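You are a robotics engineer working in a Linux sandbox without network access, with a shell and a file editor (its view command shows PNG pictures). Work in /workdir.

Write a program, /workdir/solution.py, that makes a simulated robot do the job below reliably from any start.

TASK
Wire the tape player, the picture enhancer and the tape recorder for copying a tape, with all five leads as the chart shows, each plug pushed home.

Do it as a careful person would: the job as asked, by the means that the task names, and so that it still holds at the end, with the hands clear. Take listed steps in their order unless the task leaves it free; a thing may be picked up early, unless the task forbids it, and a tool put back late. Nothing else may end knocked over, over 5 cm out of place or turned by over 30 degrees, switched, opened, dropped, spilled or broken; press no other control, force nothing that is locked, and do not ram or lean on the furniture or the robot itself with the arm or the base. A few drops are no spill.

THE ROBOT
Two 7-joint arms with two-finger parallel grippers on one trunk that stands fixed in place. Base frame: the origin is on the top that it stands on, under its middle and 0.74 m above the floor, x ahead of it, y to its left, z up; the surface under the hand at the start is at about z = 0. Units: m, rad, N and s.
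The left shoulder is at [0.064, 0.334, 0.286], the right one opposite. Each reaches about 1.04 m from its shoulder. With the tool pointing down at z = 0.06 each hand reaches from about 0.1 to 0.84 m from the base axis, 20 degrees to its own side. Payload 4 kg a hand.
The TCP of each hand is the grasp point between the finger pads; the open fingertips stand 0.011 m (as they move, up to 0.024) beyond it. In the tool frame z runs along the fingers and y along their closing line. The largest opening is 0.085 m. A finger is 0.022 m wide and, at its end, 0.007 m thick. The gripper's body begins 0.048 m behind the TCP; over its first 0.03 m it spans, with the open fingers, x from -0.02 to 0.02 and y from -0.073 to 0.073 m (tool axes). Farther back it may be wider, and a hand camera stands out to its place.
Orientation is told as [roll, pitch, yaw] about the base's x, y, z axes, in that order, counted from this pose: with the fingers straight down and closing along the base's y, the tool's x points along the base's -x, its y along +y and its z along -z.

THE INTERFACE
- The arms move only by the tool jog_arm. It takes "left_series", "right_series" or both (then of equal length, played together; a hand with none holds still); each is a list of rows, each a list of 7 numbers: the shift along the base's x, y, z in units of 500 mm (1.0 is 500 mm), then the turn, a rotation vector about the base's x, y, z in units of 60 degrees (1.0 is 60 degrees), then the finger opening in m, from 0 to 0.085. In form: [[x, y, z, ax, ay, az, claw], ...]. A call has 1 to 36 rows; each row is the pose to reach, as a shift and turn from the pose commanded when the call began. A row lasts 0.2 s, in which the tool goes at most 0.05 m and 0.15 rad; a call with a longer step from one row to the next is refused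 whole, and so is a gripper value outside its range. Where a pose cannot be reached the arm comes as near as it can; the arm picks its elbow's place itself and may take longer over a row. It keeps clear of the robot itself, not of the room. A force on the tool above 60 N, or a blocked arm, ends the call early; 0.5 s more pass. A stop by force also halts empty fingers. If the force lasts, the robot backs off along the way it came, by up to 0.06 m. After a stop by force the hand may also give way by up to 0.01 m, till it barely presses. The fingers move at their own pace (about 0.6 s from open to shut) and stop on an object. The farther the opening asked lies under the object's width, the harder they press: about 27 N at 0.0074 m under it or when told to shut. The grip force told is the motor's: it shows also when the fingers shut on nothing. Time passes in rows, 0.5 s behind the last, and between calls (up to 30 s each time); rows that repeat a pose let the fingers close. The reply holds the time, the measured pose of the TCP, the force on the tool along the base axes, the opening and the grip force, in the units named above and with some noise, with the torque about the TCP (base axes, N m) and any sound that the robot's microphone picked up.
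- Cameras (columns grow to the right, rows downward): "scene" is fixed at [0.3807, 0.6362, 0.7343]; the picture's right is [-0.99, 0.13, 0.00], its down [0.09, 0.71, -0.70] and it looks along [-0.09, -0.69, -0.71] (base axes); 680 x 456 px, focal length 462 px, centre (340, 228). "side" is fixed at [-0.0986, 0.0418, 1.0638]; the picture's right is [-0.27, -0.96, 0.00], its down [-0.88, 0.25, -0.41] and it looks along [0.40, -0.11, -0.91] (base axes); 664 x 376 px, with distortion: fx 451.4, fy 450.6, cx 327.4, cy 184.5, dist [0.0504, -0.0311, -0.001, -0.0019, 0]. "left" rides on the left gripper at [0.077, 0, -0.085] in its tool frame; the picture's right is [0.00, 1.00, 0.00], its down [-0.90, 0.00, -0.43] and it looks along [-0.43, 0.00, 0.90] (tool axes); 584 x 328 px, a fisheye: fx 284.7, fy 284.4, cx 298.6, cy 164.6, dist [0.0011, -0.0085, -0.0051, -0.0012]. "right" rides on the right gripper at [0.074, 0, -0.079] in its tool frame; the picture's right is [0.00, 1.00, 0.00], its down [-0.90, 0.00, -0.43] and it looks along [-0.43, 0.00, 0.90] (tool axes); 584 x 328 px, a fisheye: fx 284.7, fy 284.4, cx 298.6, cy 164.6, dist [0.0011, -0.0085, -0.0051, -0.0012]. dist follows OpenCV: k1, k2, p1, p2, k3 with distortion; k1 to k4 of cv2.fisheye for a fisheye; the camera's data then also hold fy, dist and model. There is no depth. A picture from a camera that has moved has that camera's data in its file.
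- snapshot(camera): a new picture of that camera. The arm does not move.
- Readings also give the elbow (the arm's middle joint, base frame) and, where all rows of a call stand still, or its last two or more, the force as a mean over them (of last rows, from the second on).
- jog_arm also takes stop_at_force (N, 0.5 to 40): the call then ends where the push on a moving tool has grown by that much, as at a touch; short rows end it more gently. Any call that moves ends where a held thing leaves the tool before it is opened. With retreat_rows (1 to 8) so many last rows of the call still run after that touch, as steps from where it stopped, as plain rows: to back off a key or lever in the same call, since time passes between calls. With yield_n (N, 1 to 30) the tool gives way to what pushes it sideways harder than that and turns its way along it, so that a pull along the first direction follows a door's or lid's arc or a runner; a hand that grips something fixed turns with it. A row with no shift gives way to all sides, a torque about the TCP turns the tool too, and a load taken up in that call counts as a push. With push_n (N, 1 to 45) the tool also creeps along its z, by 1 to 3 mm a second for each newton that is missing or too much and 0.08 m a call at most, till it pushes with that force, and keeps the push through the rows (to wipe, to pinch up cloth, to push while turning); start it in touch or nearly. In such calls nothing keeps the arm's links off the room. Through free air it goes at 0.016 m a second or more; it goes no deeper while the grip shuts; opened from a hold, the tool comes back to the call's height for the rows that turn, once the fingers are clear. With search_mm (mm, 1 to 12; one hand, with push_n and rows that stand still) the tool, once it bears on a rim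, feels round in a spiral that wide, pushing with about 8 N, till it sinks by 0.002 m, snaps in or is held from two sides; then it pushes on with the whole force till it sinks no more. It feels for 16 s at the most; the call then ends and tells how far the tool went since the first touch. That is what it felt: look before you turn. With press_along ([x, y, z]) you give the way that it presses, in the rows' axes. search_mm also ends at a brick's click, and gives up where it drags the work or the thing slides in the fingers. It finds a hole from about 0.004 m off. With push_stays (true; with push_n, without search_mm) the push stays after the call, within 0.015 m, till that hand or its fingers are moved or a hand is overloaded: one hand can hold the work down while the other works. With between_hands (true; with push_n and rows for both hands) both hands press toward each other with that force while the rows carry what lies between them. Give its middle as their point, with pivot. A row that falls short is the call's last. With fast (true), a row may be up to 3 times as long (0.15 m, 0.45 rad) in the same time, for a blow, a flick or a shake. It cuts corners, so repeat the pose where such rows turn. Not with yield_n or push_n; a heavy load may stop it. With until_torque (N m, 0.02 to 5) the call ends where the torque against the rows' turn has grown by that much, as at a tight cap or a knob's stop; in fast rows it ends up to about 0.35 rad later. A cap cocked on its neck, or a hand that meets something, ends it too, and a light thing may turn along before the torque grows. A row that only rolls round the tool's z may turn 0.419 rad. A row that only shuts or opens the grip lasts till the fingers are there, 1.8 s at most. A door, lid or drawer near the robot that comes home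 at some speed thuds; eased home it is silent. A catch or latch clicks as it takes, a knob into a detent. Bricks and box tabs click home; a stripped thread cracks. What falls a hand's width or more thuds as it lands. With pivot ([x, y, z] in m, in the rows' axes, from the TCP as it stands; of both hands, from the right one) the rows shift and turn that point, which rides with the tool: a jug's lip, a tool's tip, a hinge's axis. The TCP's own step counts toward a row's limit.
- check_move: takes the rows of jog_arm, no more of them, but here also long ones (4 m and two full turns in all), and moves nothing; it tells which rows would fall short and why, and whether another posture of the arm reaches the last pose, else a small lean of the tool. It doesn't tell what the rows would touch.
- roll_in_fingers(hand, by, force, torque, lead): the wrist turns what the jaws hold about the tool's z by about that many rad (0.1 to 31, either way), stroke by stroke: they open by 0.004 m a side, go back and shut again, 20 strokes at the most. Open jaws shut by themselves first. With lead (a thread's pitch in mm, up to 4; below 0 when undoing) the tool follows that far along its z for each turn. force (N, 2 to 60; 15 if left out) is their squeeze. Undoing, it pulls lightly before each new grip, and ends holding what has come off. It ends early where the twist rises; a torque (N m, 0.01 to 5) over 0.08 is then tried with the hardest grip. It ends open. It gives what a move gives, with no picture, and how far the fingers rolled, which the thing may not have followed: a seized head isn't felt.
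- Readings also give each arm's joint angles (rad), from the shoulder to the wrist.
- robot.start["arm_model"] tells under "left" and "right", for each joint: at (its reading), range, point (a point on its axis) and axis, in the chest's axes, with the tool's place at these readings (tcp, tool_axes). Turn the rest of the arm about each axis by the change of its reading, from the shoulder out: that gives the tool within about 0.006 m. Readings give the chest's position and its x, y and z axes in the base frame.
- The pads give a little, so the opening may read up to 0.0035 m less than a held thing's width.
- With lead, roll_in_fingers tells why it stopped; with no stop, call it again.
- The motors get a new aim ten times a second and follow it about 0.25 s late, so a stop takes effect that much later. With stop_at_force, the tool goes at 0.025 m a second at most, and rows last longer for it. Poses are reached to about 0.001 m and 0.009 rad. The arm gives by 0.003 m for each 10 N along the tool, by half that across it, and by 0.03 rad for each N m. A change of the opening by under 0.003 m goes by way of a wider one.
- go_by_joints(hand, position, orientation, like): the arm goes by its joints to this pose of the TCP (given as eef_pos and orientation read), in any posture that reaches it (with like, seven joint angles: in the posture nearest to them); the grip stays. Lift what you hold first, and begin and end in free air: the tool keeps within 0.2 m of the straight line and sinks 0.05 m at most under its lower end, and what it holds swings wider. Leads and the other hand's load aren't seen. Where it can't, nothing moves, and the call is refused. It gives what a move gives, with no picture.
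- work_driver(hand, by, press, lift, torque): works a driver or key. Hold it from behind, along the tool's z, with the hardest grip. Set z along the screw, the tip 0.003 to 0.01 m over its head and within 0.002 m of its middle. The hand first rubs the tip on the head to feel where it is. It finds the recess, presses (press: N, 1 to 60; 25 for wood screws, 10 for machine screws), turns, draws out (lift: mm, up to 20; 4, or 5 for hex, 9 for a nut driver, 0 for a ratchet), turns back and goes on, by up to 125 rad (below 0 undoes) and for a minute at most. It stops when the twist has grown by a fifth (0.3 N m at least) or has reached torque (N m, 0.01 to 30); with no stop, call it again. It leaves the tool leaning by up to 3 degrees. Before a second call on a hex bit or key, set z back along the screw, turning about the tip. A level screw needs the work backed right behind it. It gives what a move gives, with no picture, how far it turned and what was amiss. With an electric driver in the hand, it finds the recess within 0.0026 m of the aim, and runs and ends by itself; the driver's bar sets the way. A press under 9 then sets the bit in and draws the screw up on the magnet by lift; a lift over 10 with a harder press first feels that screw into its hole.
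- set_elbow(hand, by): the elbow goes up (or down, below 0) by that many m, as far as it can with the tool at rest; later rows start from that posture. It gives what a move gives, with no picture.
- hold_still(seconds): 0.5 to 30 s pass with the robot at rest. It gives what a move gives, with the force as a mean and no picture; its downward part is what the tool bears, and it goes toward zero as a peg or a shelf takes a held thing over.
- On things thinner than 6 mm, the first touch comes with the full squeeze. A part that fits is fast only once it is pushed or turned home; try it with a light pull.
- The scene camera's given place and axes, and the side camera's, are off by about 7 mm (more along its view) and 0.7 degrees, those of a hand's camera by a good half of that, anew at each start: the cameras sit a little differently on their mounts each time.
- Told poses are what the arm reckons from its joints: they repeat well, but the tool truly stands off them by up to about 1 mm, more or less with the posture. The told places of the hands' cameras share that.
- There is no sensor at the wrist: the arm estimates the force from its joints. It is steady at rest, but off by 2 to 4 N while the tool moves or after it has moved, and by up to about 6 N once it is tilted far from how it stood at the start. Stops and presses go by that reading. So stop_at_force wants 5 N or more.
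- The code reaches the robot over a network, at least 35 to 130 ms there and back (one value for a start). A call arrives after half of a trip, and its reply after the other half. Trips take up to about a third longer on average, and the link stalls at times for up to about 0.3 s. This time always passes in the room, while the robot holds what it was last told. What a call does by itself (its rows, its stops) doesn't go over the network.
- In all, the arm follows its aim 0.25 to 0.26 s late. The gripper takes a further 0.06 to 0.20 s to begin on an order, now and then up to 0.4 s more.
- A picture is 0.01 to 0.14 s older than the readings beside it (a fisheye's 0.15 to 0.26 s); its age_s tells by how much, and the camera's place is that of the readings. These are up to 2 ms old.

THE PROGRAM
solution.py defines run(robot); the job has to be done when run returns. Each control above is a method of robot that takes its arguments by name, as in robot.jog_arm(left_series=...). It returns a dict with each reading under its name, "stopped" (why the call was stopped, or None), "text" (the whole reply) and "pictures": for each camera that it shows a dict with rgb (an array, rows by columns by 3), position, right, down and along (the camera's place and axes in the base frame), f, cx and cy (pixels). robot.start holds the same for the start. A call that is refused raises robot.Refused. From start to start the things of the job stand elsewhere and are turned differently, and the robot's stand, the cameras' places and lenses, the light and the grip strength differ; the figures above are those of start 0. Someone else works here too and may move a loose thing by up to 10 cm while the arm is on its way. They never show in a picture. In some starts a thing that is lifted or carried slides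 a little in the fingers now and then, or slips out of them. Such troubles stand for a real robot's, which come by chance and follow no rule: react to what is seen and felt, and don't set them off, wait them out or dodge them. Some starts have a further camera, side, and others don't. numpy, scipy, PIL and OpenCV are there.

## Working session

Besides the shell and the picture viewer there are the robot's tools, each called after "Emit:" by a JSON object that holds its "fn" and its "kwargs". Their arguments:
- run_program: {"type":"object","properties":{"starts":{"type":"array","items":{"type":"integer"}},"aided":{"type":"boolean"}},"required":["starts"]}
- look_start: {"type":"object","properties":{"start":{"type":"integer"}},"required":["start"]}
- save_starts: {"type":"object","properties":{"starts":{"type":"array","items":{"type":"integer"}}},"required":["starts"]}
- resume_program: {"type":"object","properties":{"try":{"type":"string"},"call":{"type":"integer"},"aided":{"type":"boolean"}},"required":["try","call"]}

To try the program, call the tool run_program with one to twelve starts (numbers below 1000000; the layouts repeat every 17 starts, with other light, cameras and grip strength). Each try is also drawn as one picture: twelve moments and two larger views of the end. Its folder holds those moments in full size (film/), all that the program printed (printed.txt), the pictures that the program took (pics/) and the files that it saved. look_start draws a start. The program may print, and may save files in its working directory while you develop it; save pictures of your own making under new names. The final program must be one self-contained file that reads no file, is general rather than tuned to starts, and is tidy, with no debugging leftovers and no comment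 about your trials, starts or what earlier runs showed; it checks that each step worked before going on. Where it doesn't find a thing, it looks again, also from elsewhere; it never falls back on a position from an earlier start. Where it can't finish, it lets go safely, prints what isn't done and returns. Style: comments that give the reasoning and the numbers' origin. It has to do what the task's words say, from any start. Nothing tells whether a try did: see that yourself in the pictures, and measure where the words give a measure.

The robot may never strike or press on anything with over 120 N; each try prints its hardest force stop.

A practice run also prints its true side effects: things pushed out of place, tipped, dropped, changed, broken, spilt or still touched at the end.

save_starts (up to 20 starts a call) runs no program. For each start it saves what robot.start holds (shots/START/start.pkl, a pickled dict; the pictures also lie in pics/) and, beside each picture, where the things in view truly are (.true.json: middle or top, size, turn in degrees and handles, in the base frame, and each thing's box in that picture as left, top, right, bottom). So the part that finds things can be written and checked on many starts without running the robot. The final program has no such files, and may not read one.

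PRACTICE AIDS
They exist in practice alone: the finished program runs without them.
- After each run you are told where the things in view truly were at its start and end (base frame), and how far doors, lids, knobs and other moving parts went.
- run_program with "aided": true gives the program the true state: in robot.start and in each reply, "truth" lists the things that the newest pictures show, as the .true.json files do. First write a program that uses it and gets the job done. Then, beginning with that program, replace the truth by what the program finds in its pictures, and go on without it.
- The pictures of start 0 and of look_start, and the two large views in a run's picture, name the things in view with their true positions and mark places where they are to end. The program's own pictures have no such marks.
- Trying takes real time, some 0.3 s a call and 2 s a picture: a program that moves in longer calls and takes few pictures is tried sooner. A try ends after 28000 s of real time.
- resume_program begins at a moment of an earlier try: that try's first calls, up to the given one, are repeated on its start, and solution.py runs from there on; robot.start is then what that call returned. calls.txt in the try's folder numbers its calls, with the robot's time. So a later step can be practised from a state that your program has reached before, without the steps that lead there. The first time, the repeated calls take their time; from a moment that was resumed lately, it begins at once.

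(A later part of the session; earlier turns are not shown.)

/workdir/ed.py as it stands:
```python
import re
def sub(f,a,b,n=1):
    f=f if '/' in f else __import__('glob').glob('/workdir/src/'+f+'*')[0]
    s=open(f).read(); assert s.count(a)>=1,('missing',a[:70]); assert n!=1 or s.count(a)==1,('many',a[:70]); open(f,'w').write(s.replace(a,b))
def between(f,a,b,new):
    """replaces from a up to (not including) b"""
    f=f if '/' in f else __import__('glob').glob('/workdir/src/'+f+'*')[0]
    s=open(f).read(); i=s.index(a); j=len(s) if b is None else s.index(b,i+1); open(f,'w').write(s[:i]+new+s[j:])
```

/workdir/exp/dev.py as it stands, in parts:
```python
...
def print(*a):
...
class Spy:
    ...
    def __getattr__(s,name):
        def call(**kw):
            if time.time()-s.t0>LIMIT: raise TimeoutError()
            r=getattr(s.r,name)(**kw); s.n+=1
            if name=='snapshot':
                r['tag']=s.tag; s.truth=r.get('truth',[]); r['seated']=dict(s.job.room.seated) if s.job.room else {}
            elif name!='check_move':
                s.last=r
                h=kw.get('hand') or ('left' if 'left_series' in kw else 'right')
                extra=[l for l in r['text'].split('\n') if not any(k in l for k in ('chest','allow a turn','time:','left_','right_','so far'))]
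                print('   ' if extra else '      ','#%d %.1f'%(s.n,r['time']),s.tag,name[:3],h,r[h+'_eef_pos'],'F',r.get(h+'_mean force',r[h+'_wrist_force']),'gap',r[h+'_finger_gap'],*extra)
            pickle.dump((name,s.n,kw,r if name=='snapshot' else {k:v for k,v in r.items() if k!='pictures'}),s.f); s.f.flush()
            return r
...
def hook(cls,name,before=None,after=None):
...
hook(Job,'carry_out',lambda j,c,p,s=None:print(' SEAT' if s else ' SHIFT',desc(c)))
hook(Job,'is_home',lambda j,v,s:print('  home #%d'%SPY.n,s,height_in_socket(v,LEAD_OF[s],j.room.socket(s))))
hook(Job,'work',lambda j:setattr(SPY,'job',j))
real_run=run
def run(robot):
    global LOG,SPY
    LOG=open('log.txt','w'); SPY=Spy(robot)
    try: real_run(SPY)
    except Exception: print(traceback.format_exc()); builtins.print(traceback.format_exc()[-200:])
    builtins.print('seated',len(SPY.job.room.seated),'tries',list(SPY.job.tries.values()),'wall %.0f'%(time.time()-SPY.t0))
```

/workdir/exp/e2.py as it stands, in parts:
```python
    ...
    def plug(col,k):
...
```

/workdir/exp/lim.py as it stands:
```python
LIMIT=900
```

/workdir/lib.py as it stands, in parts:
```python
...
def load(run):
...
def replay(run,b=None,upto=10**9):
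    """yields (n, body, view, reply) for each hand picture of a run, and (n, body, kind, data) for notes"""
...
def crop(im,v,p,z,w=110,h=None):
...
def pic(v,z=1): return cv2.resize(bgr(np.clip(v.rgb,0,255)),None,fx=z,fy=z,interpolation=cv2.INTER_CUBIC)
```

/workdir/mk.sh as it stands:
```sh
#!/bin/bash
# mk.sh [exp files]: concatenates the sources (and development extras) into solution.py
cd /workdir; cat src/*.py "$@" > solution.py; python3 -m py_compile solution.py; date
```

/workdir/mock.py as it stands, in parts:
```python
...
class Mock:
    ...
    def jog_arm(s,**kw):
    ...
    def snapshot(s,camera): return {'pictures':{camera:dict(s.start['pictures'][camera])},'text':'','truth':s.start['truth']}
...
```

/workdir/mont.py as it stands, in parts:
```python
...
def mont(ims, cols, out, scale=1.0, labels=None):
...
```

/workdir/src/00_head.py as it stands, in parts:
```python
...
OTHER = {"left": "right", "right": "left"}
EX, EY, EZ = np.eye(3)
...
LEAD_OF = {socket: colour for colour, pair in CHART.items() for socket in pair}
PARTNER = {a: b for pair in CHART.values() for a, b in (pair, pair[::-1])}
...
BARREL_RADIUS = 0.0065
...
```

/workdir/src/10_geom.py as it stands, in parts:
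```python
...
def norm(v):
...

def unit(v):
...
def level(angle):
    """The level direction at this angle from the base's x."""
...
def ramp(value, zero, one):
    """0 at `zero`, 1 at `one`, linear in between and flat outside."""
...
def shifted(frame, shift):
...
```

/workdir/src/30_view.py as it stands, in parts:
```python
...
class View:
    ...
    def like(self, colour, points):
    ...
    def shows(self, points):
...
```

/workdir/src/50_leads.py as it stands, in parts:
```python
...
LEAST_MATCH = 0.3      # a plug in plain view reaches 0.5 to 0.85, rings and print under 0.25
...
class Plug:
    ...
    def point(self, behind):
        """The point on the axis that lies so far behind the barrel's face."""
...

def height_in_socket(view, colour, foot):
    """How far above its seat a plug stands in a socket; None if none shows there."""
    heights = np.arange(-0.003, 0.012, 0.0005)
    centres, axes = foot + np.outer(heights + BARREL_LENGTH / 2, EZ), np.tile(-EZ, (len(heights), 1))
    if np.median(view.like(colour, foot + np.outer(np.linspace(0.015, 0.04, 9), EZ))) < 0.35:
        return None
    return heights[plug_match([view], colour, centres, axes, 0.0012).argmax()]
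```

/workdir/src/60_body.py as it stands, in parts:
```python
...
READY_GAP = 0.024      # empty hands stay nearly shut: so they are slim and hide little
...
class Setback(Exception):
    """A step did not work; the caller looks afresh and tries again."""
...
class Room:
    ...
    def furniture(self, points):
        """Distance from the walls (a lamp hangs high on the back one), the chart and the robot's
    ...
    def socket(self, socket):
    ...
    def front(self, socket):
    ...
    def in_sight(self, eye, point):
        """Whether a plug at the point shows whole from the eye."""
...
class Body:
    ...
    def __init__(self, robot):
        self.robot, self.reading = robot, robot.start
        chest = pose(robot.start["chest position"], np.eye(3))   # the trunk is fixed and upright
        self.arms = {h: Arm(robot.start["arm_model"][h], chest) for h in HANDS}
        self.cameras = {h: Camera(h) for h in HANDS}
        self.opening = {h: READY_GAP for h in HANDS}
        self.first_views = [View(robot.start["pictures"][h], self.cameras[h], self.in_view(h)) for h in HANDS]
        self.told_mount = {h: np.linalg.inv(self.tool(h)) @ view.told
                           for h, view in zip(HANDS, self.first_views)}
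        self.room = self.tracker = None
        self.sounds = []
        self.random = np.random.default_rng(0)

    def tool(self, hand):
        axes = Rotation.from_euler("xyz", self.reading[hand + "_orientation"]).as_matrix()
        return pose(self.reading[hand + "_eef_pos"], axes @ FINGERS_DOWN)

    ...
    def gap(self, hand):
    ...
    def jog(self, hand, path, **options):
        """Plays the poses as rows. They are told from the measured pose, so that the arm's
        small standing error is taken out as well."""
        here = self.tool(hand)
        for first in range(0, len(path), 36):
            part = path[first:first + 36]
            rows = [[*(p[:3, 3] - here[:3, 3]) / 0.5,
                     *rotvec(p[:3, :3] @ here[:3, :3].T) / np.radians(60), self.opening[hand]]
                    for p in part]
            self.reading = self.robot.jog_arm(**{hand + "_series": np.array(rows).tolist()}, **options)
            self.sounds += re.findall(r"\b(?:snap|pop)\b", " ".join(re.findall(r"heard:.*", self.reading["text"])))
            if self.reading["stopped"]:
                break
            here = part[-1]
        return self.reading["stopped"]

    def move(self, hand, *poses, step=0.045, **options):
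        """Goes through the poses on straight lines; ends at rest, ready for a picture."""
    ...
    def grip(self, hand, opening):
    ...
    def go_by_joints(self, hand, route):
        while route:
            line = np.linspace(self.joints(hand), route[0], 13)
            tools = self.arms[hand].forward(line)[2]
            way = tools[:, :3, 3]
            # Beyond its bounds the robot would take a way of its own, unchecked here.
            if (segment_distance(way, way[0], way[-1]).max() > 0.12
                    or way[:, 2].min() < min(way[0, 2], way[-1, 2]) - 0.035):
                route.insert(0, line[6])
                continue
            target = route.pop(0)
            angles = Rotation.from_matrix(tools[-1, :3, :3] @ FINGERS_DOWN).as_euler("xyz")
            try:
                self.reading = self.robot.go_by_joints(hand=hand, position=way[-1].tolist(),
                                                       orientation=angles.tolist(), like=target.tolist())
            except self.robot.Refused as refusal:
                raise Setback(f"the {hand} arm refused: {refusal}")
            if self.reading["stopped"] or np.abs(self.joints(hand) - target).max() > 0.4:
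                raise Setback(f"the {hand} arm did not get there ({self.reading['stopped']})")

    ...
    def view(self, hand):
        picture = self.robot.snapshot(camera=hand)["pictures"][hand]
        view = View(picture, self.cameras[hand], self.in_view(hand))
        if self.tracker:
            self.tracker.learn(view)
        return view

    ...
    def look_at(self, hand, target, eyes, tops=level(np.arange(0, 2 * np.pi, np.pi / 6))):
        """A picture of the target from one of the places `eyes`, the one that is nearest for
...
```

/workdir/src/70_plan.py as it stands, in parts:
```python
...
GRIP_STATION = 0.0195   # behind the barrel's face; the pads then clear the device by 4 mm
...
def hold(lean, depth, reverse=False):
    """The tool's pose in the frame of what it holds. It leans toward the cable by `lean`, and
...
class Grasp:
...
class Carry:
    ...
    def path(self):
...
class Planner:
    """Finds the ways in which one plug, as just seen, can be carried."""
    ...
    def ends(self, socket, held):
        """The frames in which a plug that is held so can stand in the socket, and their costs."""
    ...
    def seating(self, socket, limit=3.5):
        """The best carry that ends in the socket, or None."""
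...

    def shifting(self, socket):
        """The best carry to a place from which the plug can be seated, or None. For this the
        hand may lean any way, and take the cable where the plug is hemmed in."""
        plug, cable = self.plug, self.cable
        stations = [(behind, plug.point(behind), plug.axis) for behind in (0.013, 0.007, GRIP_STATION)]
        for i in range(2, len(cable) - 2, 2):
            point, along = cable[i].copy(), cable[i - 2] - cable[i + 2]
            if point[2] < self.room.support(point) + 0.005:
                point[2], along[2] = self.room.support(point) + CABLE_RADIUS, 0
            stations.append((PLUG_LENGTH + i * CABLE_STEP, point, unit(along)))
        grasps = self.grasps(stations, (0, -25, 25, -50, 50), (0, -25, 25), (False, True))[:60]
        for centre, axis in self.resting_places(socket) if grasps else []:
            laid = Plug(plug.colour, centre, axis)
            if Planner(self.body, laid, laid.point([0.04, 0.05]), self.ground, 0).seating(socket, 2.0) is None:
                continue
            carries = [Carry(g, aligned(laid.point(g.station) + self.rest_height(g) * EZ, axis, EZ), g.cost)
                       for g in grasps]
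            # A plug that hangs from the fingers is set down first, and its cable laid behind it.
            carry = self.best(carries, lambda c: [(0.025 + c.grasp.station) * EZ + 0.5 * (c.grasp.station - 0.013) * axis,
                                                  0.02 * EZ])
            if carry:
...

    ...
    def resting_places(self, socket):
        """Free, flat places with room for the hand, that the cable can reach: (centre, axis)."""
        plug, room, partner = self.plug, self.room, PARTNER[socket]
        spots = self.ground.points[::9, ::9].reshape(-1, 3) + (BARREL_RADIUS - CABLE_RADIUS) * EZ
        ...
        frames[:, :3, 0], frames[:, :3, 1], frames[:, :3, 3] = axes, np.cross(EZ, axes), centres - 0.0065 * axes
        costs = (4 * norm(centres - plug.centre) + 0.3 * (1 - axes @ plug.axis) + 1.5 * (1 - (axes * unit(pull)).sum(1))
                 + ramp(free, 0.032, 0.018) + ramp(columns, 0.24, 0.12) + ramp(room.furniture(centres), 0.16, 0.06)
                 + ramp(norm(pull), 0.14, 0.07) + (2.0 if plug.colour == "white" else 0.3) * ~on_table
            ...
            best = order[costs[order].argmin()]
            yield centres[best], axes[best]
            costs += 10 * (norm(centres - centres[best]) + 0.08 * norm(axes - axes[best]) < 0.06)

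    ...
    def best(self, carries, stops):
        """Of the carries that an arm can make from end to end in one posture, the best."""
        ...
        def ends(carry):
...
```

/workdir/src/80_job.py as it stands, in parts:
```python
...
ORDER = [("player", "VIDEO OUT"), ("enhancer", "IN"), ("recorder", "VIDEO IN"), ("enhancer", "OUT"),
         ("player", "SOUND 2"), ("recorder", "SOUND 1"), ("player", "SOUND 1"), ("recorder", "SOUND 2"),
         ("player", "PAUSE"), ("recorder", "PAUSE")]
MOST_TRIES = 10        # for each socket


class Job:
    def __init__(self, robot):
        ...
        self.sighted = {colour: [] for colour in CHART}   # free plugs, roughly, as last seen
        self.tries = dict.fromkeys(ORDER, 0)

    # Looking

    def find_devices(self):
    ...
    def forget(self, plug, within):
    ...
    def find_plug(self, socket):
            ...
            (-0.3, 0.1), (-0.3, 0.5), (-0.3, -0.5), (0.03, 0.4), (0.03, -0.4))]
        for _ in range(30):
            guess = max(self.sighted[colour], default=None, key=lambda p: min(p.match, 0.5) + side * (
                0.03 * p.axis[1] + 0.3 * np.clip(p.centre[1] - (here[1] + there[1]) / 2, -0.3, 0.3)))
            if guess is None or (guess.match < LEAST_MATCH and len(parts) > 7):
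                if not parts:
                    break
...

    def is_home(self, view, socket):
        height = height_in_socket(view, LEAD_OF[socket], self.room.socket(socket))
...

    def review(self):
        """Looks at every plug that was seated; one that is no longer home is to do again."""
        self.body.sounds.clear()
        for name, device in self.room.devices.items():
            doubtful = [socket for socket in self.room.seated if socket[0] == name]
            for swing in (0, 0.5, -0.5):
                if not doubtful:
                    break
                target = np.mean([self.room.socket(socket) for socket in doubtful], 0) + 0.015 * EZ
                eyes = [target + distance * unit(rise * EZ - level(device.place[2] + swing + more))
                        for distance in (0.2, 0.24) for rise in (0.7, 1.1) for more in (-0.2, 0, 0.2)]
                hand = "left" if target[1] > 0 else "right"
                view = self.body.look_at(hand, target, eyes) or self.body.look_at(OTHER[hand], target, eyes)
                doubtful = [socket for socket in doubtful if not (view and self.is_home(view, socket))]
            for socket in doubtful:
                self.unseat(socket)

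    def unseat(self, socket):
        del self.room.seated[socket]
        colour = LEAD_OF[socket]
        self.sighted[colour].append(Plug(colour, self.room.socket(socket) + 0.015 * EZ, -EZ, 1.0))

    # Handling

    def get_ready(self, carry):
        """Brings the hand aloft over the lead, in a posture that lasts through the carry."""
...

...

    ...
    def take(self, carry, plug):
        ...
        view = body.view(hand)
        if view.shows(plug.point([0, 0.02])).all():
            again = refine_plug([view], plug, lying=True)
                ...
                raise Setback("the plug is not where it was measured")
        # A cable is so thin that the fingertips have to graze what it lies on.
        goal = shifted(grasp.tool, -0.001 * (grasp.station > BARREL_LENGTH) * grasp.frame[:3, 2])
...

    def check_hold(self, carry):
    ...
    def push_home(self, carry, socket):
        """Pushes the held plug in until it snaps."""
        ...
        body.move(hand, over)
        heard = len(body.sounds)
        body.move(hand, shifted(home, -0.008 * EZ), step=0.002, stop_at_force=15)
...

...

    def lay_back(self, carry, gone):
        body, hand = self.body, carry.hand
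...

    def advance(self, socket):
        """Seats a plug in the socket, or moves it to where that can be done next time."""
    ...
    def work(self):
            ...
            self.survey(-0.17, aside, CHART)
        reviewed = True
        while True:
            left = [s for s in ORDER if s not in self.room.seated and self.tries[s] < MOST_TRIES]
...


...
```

```bash
cd /workdir && cat lib.py show.py; sed 's/  */ /g' runs/008_start1/log.txt | sed -n 1,60p | cut -c1-200
```

```text
import glob,pickle,time,sys,json
for f in sorted(glob.glob('/workdir/src/*.py')): exec(compile(open(f).read(),f,'exec'))
np.set_printoptions(precision=4,suppress=True,linewidth=170)
from mont import mont
def start(s): return pickle.load(open(f'/workdir/shots/{s}/start.pkl','rb'))
def load(run):
    d=sorted(glob.glob('/workdir/runs/%03d_*'%run))[0] if isinstance(run,int) else '/workdir/runs/%03d_start%s'%(int(run.split('.')[0]),run.split('.')[1])
    out=[]
    with open(d+'/log.pkl','rb') as f:
        while True:
            try: out.append(pickle.load(f))
            except Exception: break
    return out
def snaps(run): return {n:(kw['camera'],r['pictures'][kw['camera']],r) for name,n,kw,r in load(run) if name=='snapshot'}
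def bgr(p): return np.ascontiguousarray((p['rgb'] if isinstance(p,dict) else p)[...,::-1]).astype(np.uint8)
def truth(n):
    T={}
    for f in glob.glob(f'/workdir/shots/{n}/pics/*.true.json'):
        for t in json.load(open(f))['things']: T[(t['name'],tuple(t['centre']))]=t
    return list(T.values())
class Fake:
    def __init__(s,n): s.start=start(n)
def body(S):
    f=Fake.__new__(Fake); f.start=S; b=Body(f)
    dev={n:fit_device(n,[r for v in b.first_views for r in find_rings(v,DEVICES[n][0][2])]) for n in DEVICES}
    b.room=Room(dev,[a.points[0]*[1,1,0] for a in b.arms.values()]); b.tracker=Tracker(b.cameras,dev)
    for v in b.first_views: b.tracker.learn(v)
    return b
def replay(run,b=None,upto=10**9):
    """yields (n, body, view, reply) for each hand picture of a run, and (n, body, kind, data) for notes"""
    L=load(run); b=b or body(L[0][3])
    for name,n,kw,r in L[1:]:
        if n>upto: break
        if name=='snapshot':
            h=kw['camera']
            if h in HANDS:
                b.room.seated=dict(r.get('seated',{}))
                v=View(r['pictures'][h],b.cameras[h],b.in_view(h)); v.n=n; v.truth=r.get('truth',[]); v.tag=r.get('tag'); b.tracker.learn(v); yield n,b,v,r
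        elif name=='note': yield n,b,kw,r
        elif name!='check_move': b.reading=r
def crop(im,v,p,z,w=110,h=None):
    c=(v.project(p)+.5)*z-.5; return cv2.getRectSubPix(im,(int(w*z),int((h or w)*z)),(float(c[0]),float(c[1])))
def draw(im,v,p,col=(255,255,0),z=1):
    s=unit(np.cross(p.axis,p.centre-v.eye)); prof=[(-0.01,0),(0,0),(0,.0065),(.026,.0065),(.026,.0046),(.038,.0032)]
    P=[p.point(a)+s*r for a,r in prof]+[p.point(a)-s*r for a,r in prof[::-1]]
    cv2.polylines(im,[(((v.project(np.array(P))+.5)*z-.5)*16).astype(np.int32)],True,col,1,cv2.LINE_AA,4)
def pic(v,z=1): return cv2.resize(bgr(np.clip(v.rgb,0,255)),None,fx=z,fy=z,interpolation=cv2.INTER_CUBIC)
from lib import *
# show.py run cols scale n1 n2 ... (or a-b ranges)
S=snaps(sys.argv[1]); ns=[]
for a in sys.argv[4:]:
    if '-' in a: lo,hi=map(int,a.split('-')); ns+=[n for n in S if lo<=n<=hi]
    else: ns.append(int(a))
mont([bgr(S[n][1]) for n in ns],int(sys.argv[2]),'tmp/a.png',float(sys.argv[3]),labels=['%d %s %s'%(n,S[n][0],S[n][2]['tag']) for n in ns])
 #1 1.4 work jog left [0.4562, 0.0515, 0.3642] F [-0.11, 0.14, -0.08] gap 0.0243
 #2 3.0 work jog right [0.364, -0.2815, 0.3355] F [-0.16, -0.45, 0.34] gap 0.0239
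 #3 5.0 survey jog right [0.2735, -0.3763, 0.2761] F [0.8, -1.0, 0.7] gap 0.0239
 #4 5.8 survey jog right [0.2739, -0.3759, 0.2763] F [0.71, -0.97, 0.9] gap 0.0239
 #6 7.8 survey jog right [0.2738, -0.2182, 0.334] F [-0.6, -1.9, -0.3] gap 0.0239
 #7 8.5 survey jog right [0.2737, -0.2186, 0.3338] F [-0.39, -1.58, -0.42] gap 0.0239
 #9 11.1 survey jog left [0.3257, 0.241, 0.3342] F [0.4, 1.3, 1.2] gap 0.0243
 #10 11.8 survey jog left [0.326, 0.2405, 0.3341] F [-0.02, 1.19, 1.09] gap 0.0243
 #12 13.9 survey jog left [0.3251, 0.0866, 0.3336] F [-0.3, 0.9, 2.3] gap 0.0243
 #13 14.6 survey jog left [0.3251, 0.0867, 0.3336] F [-0.35, 0.96, 2.19] gap 0.0243
== #14 t15 yellow ('player', 'VIDEO OUT') 1
 guess #14 yellow [0.2894 0.2138 0.0065] head 82 match 0.61
 #15 17.2 close_views jog left [0.2951, 0.1469, 0.1035] F [-0.3, 0.4, 0.4] gap 0.0243
 #16 18.0 close_views jog left [0.2952, 0.1469, 0.1039] F [-0.32, 0.26, 0.38] gap 0.0243
 #18 20.6 close_views jog left [0.2831, 0.1915, 0.1085] F [1.2, 1.8, 1.4] gap 0.0243
 #19 23.2 close_views jog left [0.2921, 0.2044, 0.1154] F [-1.3, 2.3, 0.7] gap 0.0243
 #20 23.9 close_views jog left [0.2917, 0.2045, 0.1151] F [-1.12, 1.96, 0.7] gap 0.0243
 PLUG #21 [0.2909 0.214 0.0065] head 83 tilt 0 match 0.70 err [-1.1 1. -0.5] yaw 167.0 tilt 90
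 SEAT left roll 0 lean 58 skew -24 rev 0 st 0.019 side 75 to [0.412 0.077 0.095] cost 3.05
 #22 35.1 get_ready go_ left [0.2849, 0.1977, 0.0776] F [-0.3, 2.2, -0.2] gap 0.0243
 #23 36.5 take jog left [0.2837, 0.1976, 0.0471] F [0.3, 1.3, 0.7] gap 0.0323
 #25 38.8 take jog left [0.2845, 0.1986, 0.0239] F [0.4, 0.6, 6.0] gap 0.0323
 #26 40.1 take jog left [0.2834, 0.1995, 0.0242] F [-2.18, 2.65, 6.29] gap 0.0129
 #27 41.7 carry_out jog left [0.2856, 0.1959, 0.11] F [-0.7, 2.3, -0.5] gap 0.0129
 #28 44.9 carry_out jog left [0.3262, 0.0832, 0.1284] F [-1.1, 0.4, 1.9] gap 0.0129
 #29 46.5 carry_out jog left [0.4165, 0.0923, 0.1278] F [-1.4, -0.1, -0.4] gap 0.0129
 #31 47.5 push_home jog left [0.4163, 0.0914, 0.1279] F [-1.0, 0.3, -0.2] gap 0.0129
 #32 51.5 push_home jog left [0.4168, 0.0918, 0.1049] F [-1.4, 0.3, 1.6] gap 0.0129 heard: snap stopped in row 17 (left hand): the force on the tool changed by as much as was asked; the commanded pose
 #33 52.7 carry_out jog left [0.4168, 0.0918, 0.1049] F [-2.04, 0.32, 0.72] gap 0.0236
 #34 54.0 carry_out jog left [0.4251, 0.1265, 0.1311] F [-1.6, -0.7, -0.6] gap 0.0236
 #36 55.1 carry_out jog left [0.4256, 0.1267, 0.162] F [-1.7, -0.1, 1.2] gap 0.0236
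 home #36 ('player', 'VIDEO OUT') 0.0024999999999999996
Setback: the plug does not stand home.
== #36 t55 yellow ('player', 'VIDEO OUT') 2
 guess #36 yellow [0.2909 0.214 0.0074] head 83 match 0.70
 #37 58.5 close_views jog left [0.2745, 0.1832, 0.1145] F [1.0, 0.5, 1.3] gap 0.0236
 #38 59.2 close_views jog left [0.2748, 0.1834, 0.1146] F [1.14, 0.73, 1.33] gap 0.0236
 #40 63.1 close_views jog left [0.2931, 0.1976, 0.1173] F [-0.8, 0.6, -0.7] gap 0.0236
 #41 63.9 close_views jog left [0.2931, 0.1976, 0.1172] F [-0.34, 0.66, -0.49] gap 0.0236
 guess #42 yellow [0.4121 0.0766 0.09 ] head -180 match 1.00
 #43 65.7 close_views jog left [0.4025, 0.0871, 0.2169] F [-0.4, 1.8, 1.1] gap 0.0236
 #44 66.4 close_views jog left [0.4024, 0.0875, 0.2168] F [0.07, 1.96, 1.27] gap 0.0236
 #46 69.7 close_views jog left [0.396, 0.1341, 0.1989] F [-1.9, -1.7, -0.1] gap 0.0236
 #47 70.5 close_views jog left [0.396, 0.1341, 0.199] F [-1.86, -1.88, -0.28] gap 0.0236
 PLUG #48 [0.4038 0.0659 0.1186] head -131 tilt -57 match 0.49 err [ -9.2 -12.1 28.6] yaw -109.0 tilt 3
 SEAT left roll -30 lean 58 skew 0 rev 0 st 0.019 side 75 to [0.412 0.077 0.094] cost 0.28
 #49 73.9 get_ready jog left [0.4054, 0.0385, 0.179] F [-0.5, 1.2, 2.4] gap 0.0236
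 #50 75.4 take jog left [0.4053, 0.0397, 0.15] F [-0.1, 2.2, 1.1] gap 0.0236
 #52 76.5 lay_back jog left [0.4052, 0.0397, 0.1502] F [0.15, 2.17, 0.92] gap 0.0236
 #53 77.4 lay_back jog left [0.4048, 0.0401, 0.1805] F [0.0, 0.8, 2.5] gap 0.0236
Setback: the plug is not where it was measured.
== #53 t77 yellow ('player', 'VIDEO OUT') 3
 guess #53 yellow [0.4038 0.0659 0.1186] head -131 match 0.49
 #54 81.0 close_views jog left [0.353, 0.3286, 0.5427] F [-3.1, -0.5, -1.5] gap 0.0236
 #55 83.3 close_views jog right [0.4375, -0.0032, 0.1961] F [-0.7, -0.9, 1.3] gap 0.0239
 #56 84.1 close_views jog right [0.4374, -0.0036, 0.1964] F [-0.88, -2.0, 1.93] gap 0.0239
 #58 87.2 close_views jog right [0.4105, -0.0249, 0.1668] F [-1.8, -2.3, 1.9] gap 0.0239
 #59 87.9 close_views jog right [0.4104, -0.0248, 0.1664] F [-2.26, -2.34, 2.52] gap 0.0239
 PLUG #60 [0.4059 0.0915 0.0895] head -57 tilt 67 match 0.49 err [-7.1 13.5 -0.5] yaw -109.0 tilt 3
 SHIFT right roll 30 lean -25 skew 0 rev 1 st 0.013 side -158 to [0.19 0.132 0.011] cost 0.62
```

```bash
cd /workdir && cat > k5.py <<'E'
from lib import *
import collections
def stand(view,colour,foot):
    axis=foot+np.outer(np.linspace(0.012,0.036,9),EZ); side=0.0115*unit(np.cross(EZ,foot-view.eye))
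    mid=view.like(colour,axis); fl=np.minimum(view.like(colour,axis+side),view.like(colour,axis-side))
    return np.percentile(mid-fl,25)
R=collections.defaultdict(list); ims=[]; lab=[]
for s in (0,1,4,7,10,12):
    for n,b,v,r in replay('8.%d'%s):
        if not isinstance(v,View): continue
        for so in ORDER:
            foot=b.room.socket(so); col=LEAD_OF[so]; d=v.eye-foot
            if not v.shows(foot+np.outer([0,0.02,0.04],EZ)).all() or norm(d)>0.3 or d[2]/norm(d)>0.85: continue
            T=[t for t in v.truth if t['name']==col+' plug' and norm(t['centre']-foot-0.014*EZ)<0.01]
            x=stand(v,col,foot); R[col,bool(T)].append(round(float(x),2))
            if (x>0.3)!=bool(T): ims.append(crop(pic(v,2),v,foot+0.015*EZ,2,80)); lab.append('%d.%d %s %.2f'%(s,n,col,x))
for k,x in R.items(): x=sorted(x); print(k,len(x),x[:5],x[-5:])
if ims: mont(ims[:18],6,'tmp/a.png',1,labels=lab[:18])
print(len(ims))
E
python3 k5.py
```

```text
('white', False) 48 [-0.38, -0.18, -0.12, -0.12, -0.1] [0.06, 0.07, 0.07, 0.09, 0.12]
('blue', False) 39 [-0.01, -0.01, 0.0, 0.0, 0.0] [0.0, 0.0, 0.0, 0.02, 0.03]
('yellow', False) 59 [-0.39, -0.32, -0.21, -0.01, 0.0] [0.25, 0.28, 0.29, 0.3, 0.72]
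('red', False) 53 [-0.01, 0.0, 0.0, 0.0, 0.0] [0.0, -0.0, 0.01, 0.03, 0.05]
('yellow', True) 84 [0.14, 0.25, 0.36, 0.44, 0.45] [0.79, 0.8, 0.8, 0.8, 0.81]
('green', False) 52 [-0.03, -0.03, -0.02, -0.02, -0.01] [0.03, 0.03, 0.04, 0.04, 0.28]
('green', True) 3 [0.74, 0.87, 0.9] [0.74, 0.87, 0.9]
3
```

```bash
cd /workdir && cat > tmp/ed1.py <<'E'
import sys; sys.path.insert(0,'/workdir')
from ed import *
between('50','def height_in_socket',None,'''def stands_in(view, colour, foot):
    """Whether a plug of this colour stands upright on the socket, seen from the side."""
    axis = foot + np.outer(np.linspace(0.012, 0.036, 9), EZ)
    aside = 0.0115 * unit(np.cross(EZ, foot - view.eye))
    beside = np.minimum(view.like(colour, axis + aside), view.like(colour, axis - aside))
    return np.percentile(view.like(colour, axis) - beside, 25) > 0.33
''')
sub('60','''    def tool(self, hand):
        axes''','''    def call(self, control, **arguments):
        try:
            reply = getattr(self.robot, control)(**arguments)
        except self.robot.Refused as refusal:
            raise Setback(f"the robot refused: {refusal}")
        # A plug snaps as it comes home, and pops as it leaves its seat.
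        heard = " ".join(re.findall(r"heard:.*", reply["text"]))
        self.snaps, self.pops = self.snaps + heard.count("snap"), self.pops + heard.count("pop")
        return reply

    def tool(self, hand):
        axes''')
sub('60','self.sounds = []','self.snaps = self.pops = 0')
between('60','            self.reading = self.robot.jog_arm(','            if self.reading["stopped"]:','''            self.reading = self.call("jog_arm", **{hand + "_series": np.array(rows).tolist()}, **options)
''')
between('60','            try:\n                self.reading = self.robot.go_by','            if self.reading["stopped"] or','''            self.reading = self.call("go_by_joints", hand=hand, position=way[-1].tolist(),
                                     orientation=angles.tolist(), like=target.tolist())
''')
sub('60','self.robot.snapshot(camera=hand)','self.call("snapshot", camera=hand)')
sub('70','''    def shifting(self, socket):''','''    def pressing(self, socket):
        """The best way to a hold on a plug that stands in the socket, or None."""
        carries = []
        for lean in np.radians((55, 35)):
            held = hold(lean, BARREL_RADIUS + 0.002)
            for side, (end, cost) in enumerate(zip(*self.ends(socket, held))):
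                grasp = Grasp(shifted(end, 0.005 * EZ), held, GRIP_STATION, READY_GAP, (lean, side), 0)
                carries.append(Carry(grasp, end, cost))
        return self.best(carries, lambda carry: [0.01 * EZ] * 2)

    def shifting(self, socket):''')
sub('70','''            if Planner(self.body, laid, laid.point([0.04, 0.05]), self.ground, 0).seating(socket, 2.0) is None:
                continue
''','''            # Let go, a plug swings round by up to 20 degrees toward where its cable pulls.
            sprung = Plug(plug.colour, centre, unit(axis + 0.4 * unit(pull)))
            if not all(Planner(self.body, p, p.point([0.04, 0.05]), self.ground, 0).seating(socket, limit)
                       for p, limit in ((laid, 2.0), (sprung, 2.6))):
                continue
''')
sub('70','for centre, axis in self.resting_places','for centre, axis, pull in self.resting_places')
sub('70','that the cable can reach: (centre, axis)."""','that the cable can reach:\n        (centre, axis, the way from the cable\'s far part to there)."""')
sub('70','yield centres[best], axes[best]','yield centres[best], axes[best], pull[best]')
sub('70','1.5 * (1 - (axes * unit(pull)).sum(1))','2 * (1 - (axes * unit(pull)).sum(1))')
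sub('70','+ ramp(columns, 0.24, 0.12) + ramp(room.furniture(centres), 0.16, 0.06)','+ 1.5 * ramp(columns, 0.24, 0.12) + 2 * ramp(room.furniture(centres), 0.17, 0.06)')

sub('80','''        self.tries = dict.fromkeys(ORDER, 0)
''','''        self.tries = dict.fromkeys(ORDER, 0)
        self.unsure = set()   # sockets to look at
        self.loose = []       # sockets whose plug may not be home, the likeliest first
''')
sub('80','MOST_TRIES = 10        # for each socket\n','''MOST_TRIES = 10        # for each socket
TUG = 11               # N; a free lead pulls with under 1 N, but the reading drifts by up to 6
''')
between('80','            guess = max(self.sighted[colour], default=None','                if not parts:','''            guess = max(self.sighted[colour], default=None, key=lambda p: min(p.match, 0.5) + fitness(p))
            sure = [p for p in self.sighted[colour] if p.match > LEAST_MATCH
                    and (PARTNER[socket] in self.room.seated or fitness(p) > 0 or p is not guess)]
            if guess is None or (not sure and len(parts) > 7):
''')
sub('80','''        for _ in range(30):
            guess''','''
        def fitness(plug):
            return side * (0.03 * plug.axis[1] + 0.3 * np.clip(plug.centre[1] - (here[1] + there[1]) / 2, -0.3, 0.3))

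        for _ in range(30):
            guess''')
between('80','    def is_home(','    # Handling','''    def review(self):
        """Looks from the front at the unsure sockets of one device."""
        room, device = self.room, self.room.devices[min(self.unsure)[0]]
        empty = [socket for socket in self.unsure if socket[0] == device.name]
        self.unsure -= set(empty)
        for swing in (0, 0.5, -0.5):
            target = np.mean([room.socket(socket) for socket in empty], 0) + 0.015 * EZ
            eyes = [target + distance * unit(rise * EZ - level(device.place[2] + swing + more))
                    for distance in (0.22, 0.28) for rise in (0.8, 1.2) for more in (-0.2, 0, 0.2)]
            hand = "left" if target[1] > 0 else "right"
            view = self.body.look_at(hand, target, eyes) or self.body.look_at(OTHER[hand], target, eyes)
            for socket in [s for s in empty if view and stands_in(view, LEAD_OF[s], room.socket(s))]:
                empty.remove(socket)
                if socket not in room.seated:
                    room.seated[socket] = room.front(socket)
                    self.loose.insert(0, socket)
            if not any(socket in room.seated for socket in empty):
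                return
        for socket in empty:
            room.seated.pop(socket, None)

''')
between('80','        if view.shows(plug.point([0, 0.02])).all():','        # A cable is so thin','''        barrel = plug.point(np.linspace(0.003, 0.02, 7))
        if (view.shows(barrel).all() and self.room.in_sight(view.eye, plug.centre)
                and np.median(view.like(plug.colour, barrel)) < 0.25):
            raise Setback("the plug is not where it was measured")
''')
between('80','        heard = len(body.sounds)','    def lay_back(','''        heard = body.snaps
        body.move(hand, shifted(home, -0.008 * EZ), step=0.002, stop_at_force=15)
        for options in ({"push_n": 16, "search_mm": 5}, {"push_n": 24}):
            if body.snaps == heard:
                self.check_hold(carry)
                body.jog(hand, [body.tool(hand)] * 2, press_along=[0, 0, -1], **options)
        if body.snaps == heard:
            raise Setback("the plug did not snap in")

    def let_go(self, carry):
        self.body.grip(carry.hand, READY_GAP)
        self.body.move(carry.hand, *carry.way_out[1:], step=0.015)

    def carry_out(self, carry, plug, socket=None):
        """Makes the carry: into the socket, or else onto its resting place. After a mishap it
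        lays the lead back where it was."""
        body, hand = self.body, carry.hand
        self.get_ready(carry)
        gone = []
        try:
            self.take(carry, plug)
            for part in (carry.way[:1], carry.way[1:]):
                gone += part
                stopped = body.move(hand, *part, step=0.02, stop_at_force=TUG)
                self.check_hold(carry)
                if stopped:
                    raise Setback("the lead is caught")
            if socket:
                self.unsure.add(socket)
                self.push_home(carry, socket)
                self.unsure.remove(socket)
                self.room.seated[socket] = -carry.end[:3, 2]
            else:
                body.move(hand, carry.way_out[0], step=0.004, stop_at_force=7)
        except Setback:
            if body.gap(hand) < 0.0008:
                self.forget(plug, 0.05)
            self.lay_back(carry, gone)
            raise
        self.forget(plug, 0.05)
        self.let_go(carry)

    def press(self, socket):
        """Takes hold of a plug that stands in its socket, and pushes it home."""
        body, lean = self.body, self.room.seated.pop(socket)   # it is no obstacle to this hold
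        carry = Planner(body, None, None, None, 0).pressing(socket)
        self.room.seated[socket] = lean
        if carry is None:
            raise Setback(f"no way to press the {LEAD_OF[socket]} plug")
        self.get_ready(carry)
        try:
            body.move(carry.hand, *carry.way_in[:2], step=0.025)
            body.move(carry.hand, carry.way_in[2], step=0.004, stop_at_force=7)
            body.grip(carry.hand, 0.0)
            self.check_hold(carry)
            body.move(carry.hand, shifted(carry.way_out[0], -0.008 * EZ), step=0.002, stop_at_force=15)
        finally:
            self.let_go(carry)

''')
between('80','        reviewed = True\n','def run(robot)','''        body, seated, pops, finished = self.body, self.room.seated, 0, False
        while True:
            left = [s for s in ORDER if s not in seated and self.tries[s] < MOST_TRIES]
            if body.pops > pops or not (left or finished):
                self.unsure |= set(seated)
                self.loose = list(seated)[::-1]
            pops, finished = body.pops, not left
            try:
                if self.unsure:
                    self.review()
                elif self.loose and body.snaps - body.pops < len(seated):
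                    socket = self.loose.pop(0)
                    if socket in seated:
                        self.press(socket)
                elif left:
                    # A socket that gives trouble waits, as other moves may free its lead.
                    socket = min(left, key=lambda s: ORDER.index(s) + 0.4 * self.tries[s])
                    self.tries[socket] += 1
                    self.advance(socket)
                else:
                    return
            except Setback as setback:
                print(f"Setback: {setback}.")


''')
sub('exp/dev.py',"hook(Job,'is_home',lambda j,v,s:print('  home #%d'%SPY.n,s,height_in_socket(v,LEAD_OF[s],j.room.socket(s))))\n","hook(Job,'review',lambda j:print(' REVIEW #%d'%SPY.n,min(j.unsure)[0]),lambda j,r:print('  seated',len(j.room.seated),'snaps',j.body.snaps,'pops',j.body.pops))\nhook(Job,'press',lambda j,s:print(' PRESS #%d'%SPY.n,s))\n")
sub('exp/dev.py',"if not any(k in l for k in ('chest','allow a turn','time:','left_','right_','so far'))]","if not any(k in l for k in ('chest','allow a turn','time:','left_','right_','so far'))]\n                extra=[re.sub(r'stopped in row (\\d+) .*the force on the tool changed by as much as was asked.*',r'TOUCH r\\1',l) for l in extra]")
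E
python3 tmp/ed1.py; echo "LIMIT=2400" > exp/lim.py; ./mk.sh exp/dev.py exp/lim.py; cat mock.py | head -50; python3 -c "
from lib import *
for name,n,kw,r in load('8.1')[:8]:
    if name=='snapshot': print(repr(r['text'][:300]),r.keys()); break"
```

```text
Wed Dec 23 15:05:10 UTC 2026
import sys,runpy,pickle,json,glob,os,numpy as np
from scipy.spatial.transform import Rotation
M=runpy.run_path('/workdir/solution.py'); globals().update({k:v for k,v in M.items() if not k.startswith('__')})
class Mock:
    class Refused(Exception): pass
    def __init__(s,n):
        s.start=pickle.load(open(f'/workdir/shots/{n}/start.pkl','rb'))
        T={}
        for f in glob.glob(f'/workdir/shots/{n}/pics/*.true.json'):
            for t in json.load(open(f))['things']: T[(t['name'],tuple(t['centre']))]=t
        s.start['truth']=list(T.values())
        s.arms={h:Arm(s.start['arm_model'][h],pose(s.start['chest position'],np.eye(3))) for h in HANDS}
        s.q={h:np.array(s.start[h+'_joint angles']) for h in HANDS}; s.t=0; s.g={h:0.085 for h in HANDS}
    def T(s,h): return s.arms[h].forward(s.q[h][None])[2][0]
    def rd(s):
        r=dict(s.start); r['pictures']={}; r['text']=''; r['time']=s.t
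        for h in HANDS:
            T=s.T(h); r[h+'_eef_pos']=T[:3,3].round(4).tolist(); r[h+'_orientation']=Rotation.from_matrix(T[:3,:3]@FINGERS_DOWN).as_euler('xyz').tolist(); r[h+'_joint angles']=s.q[h].tolist(); r[h+'_finger_gap']=max(s.g[h],0.011)
        return r
    def jog_arm(s,**kw):
        for h in HANDS:
            T=s.T(h)
            for row in kw.get(h+'_series',[]):
                s.q[h]=s.arms[h].follow(s.q[h][None],pose(T[:3,3]+np.array(row[:3])*.5,turn(np.array(row[3:6])*np.pi/3)@T[:3,:3]),3)[0][0]; s.t+=0.2; s.g[h]=row[6]
        s.t+=0.6; return s.rd()
    def go_by_joints(s,hand,position,orientation,like):
        s.t+=0.7+np.abs(s.q[hand]-like).max()*2.8; s.q[hand]=np.array(like); return s.rd()
    def check_move(s,**kw): return {"text":""}
    def hold_still(s,seconds): s.t+=seconds; return s.rd()
    def snapshot(s,camera): return {'pictures':{camera:dict(s.start['pictures'][camera])},'text':'','truth':s.start['truth']}
if __name__=='__main__':
    os.chdir('/workdir/tmp'); run(Mock(int(sys.argv[1])))
'taken' dict_keys(['stopped', 'text', 'taken', 'truth', 'pictures', 'tag', 'seated'])
```

```bash
cd /workdir && grep -c "def stands_in\|def pressing\|def press(\|def call(self" solution.py && tail -3 solution.py && sed -n '/def work(self)/,/^def run/p' src/80_job.py && ls runs | tail -3
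```

```text
4
    except Exception: print(traceback.format_exc()); builtins.print(traceback.format_exc()[-200:])
    builtins.print('seated',len(SPY.job.room.seated),'tries',list(SPY.job.tries.values()),'wall %.0f'%(time.time()-SPY.t0))
LIMIT=2400
    def work(self):
        self.find_devices()
        for aside in (-0.36, -0.15, 0.36, 0.15):
            self.survey(-0.17, aside, CHART)
        body, seated, pops, finished = self.body, self.room.seated, 0, False
        while True:
            left = [s for s in ORDER if s not in seated and self.tries[s] < MOST_TRIES]
            if body.pops > pops or not (left or finished):
                self.unsure |= set(seated)
                self.loose = list(seated)[::-1]
            pops, finished = body.pops, not left
            try:
                if self.unsure:
                    self.review()
                elif self.loose and body.snaps - body.pops < len(seated):
                    socket = self.loose.pop(0)
                    if socket in seated:
                        self.press(socket)
                elif left:
                    # A socket that gives trouble waits, as other moves may free its lead.
                    socket = min(left, key=lambda s: ORDER.index(s) + 0.4 * self.tries[s])
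                    self.tries[socket] += 1
                    self.advance(socket)
                else:
                    return
            except Setback as setback:
                print(f"Setback: {setback}.")


def run(robot):
010_start17
010_start33
010_start34
```

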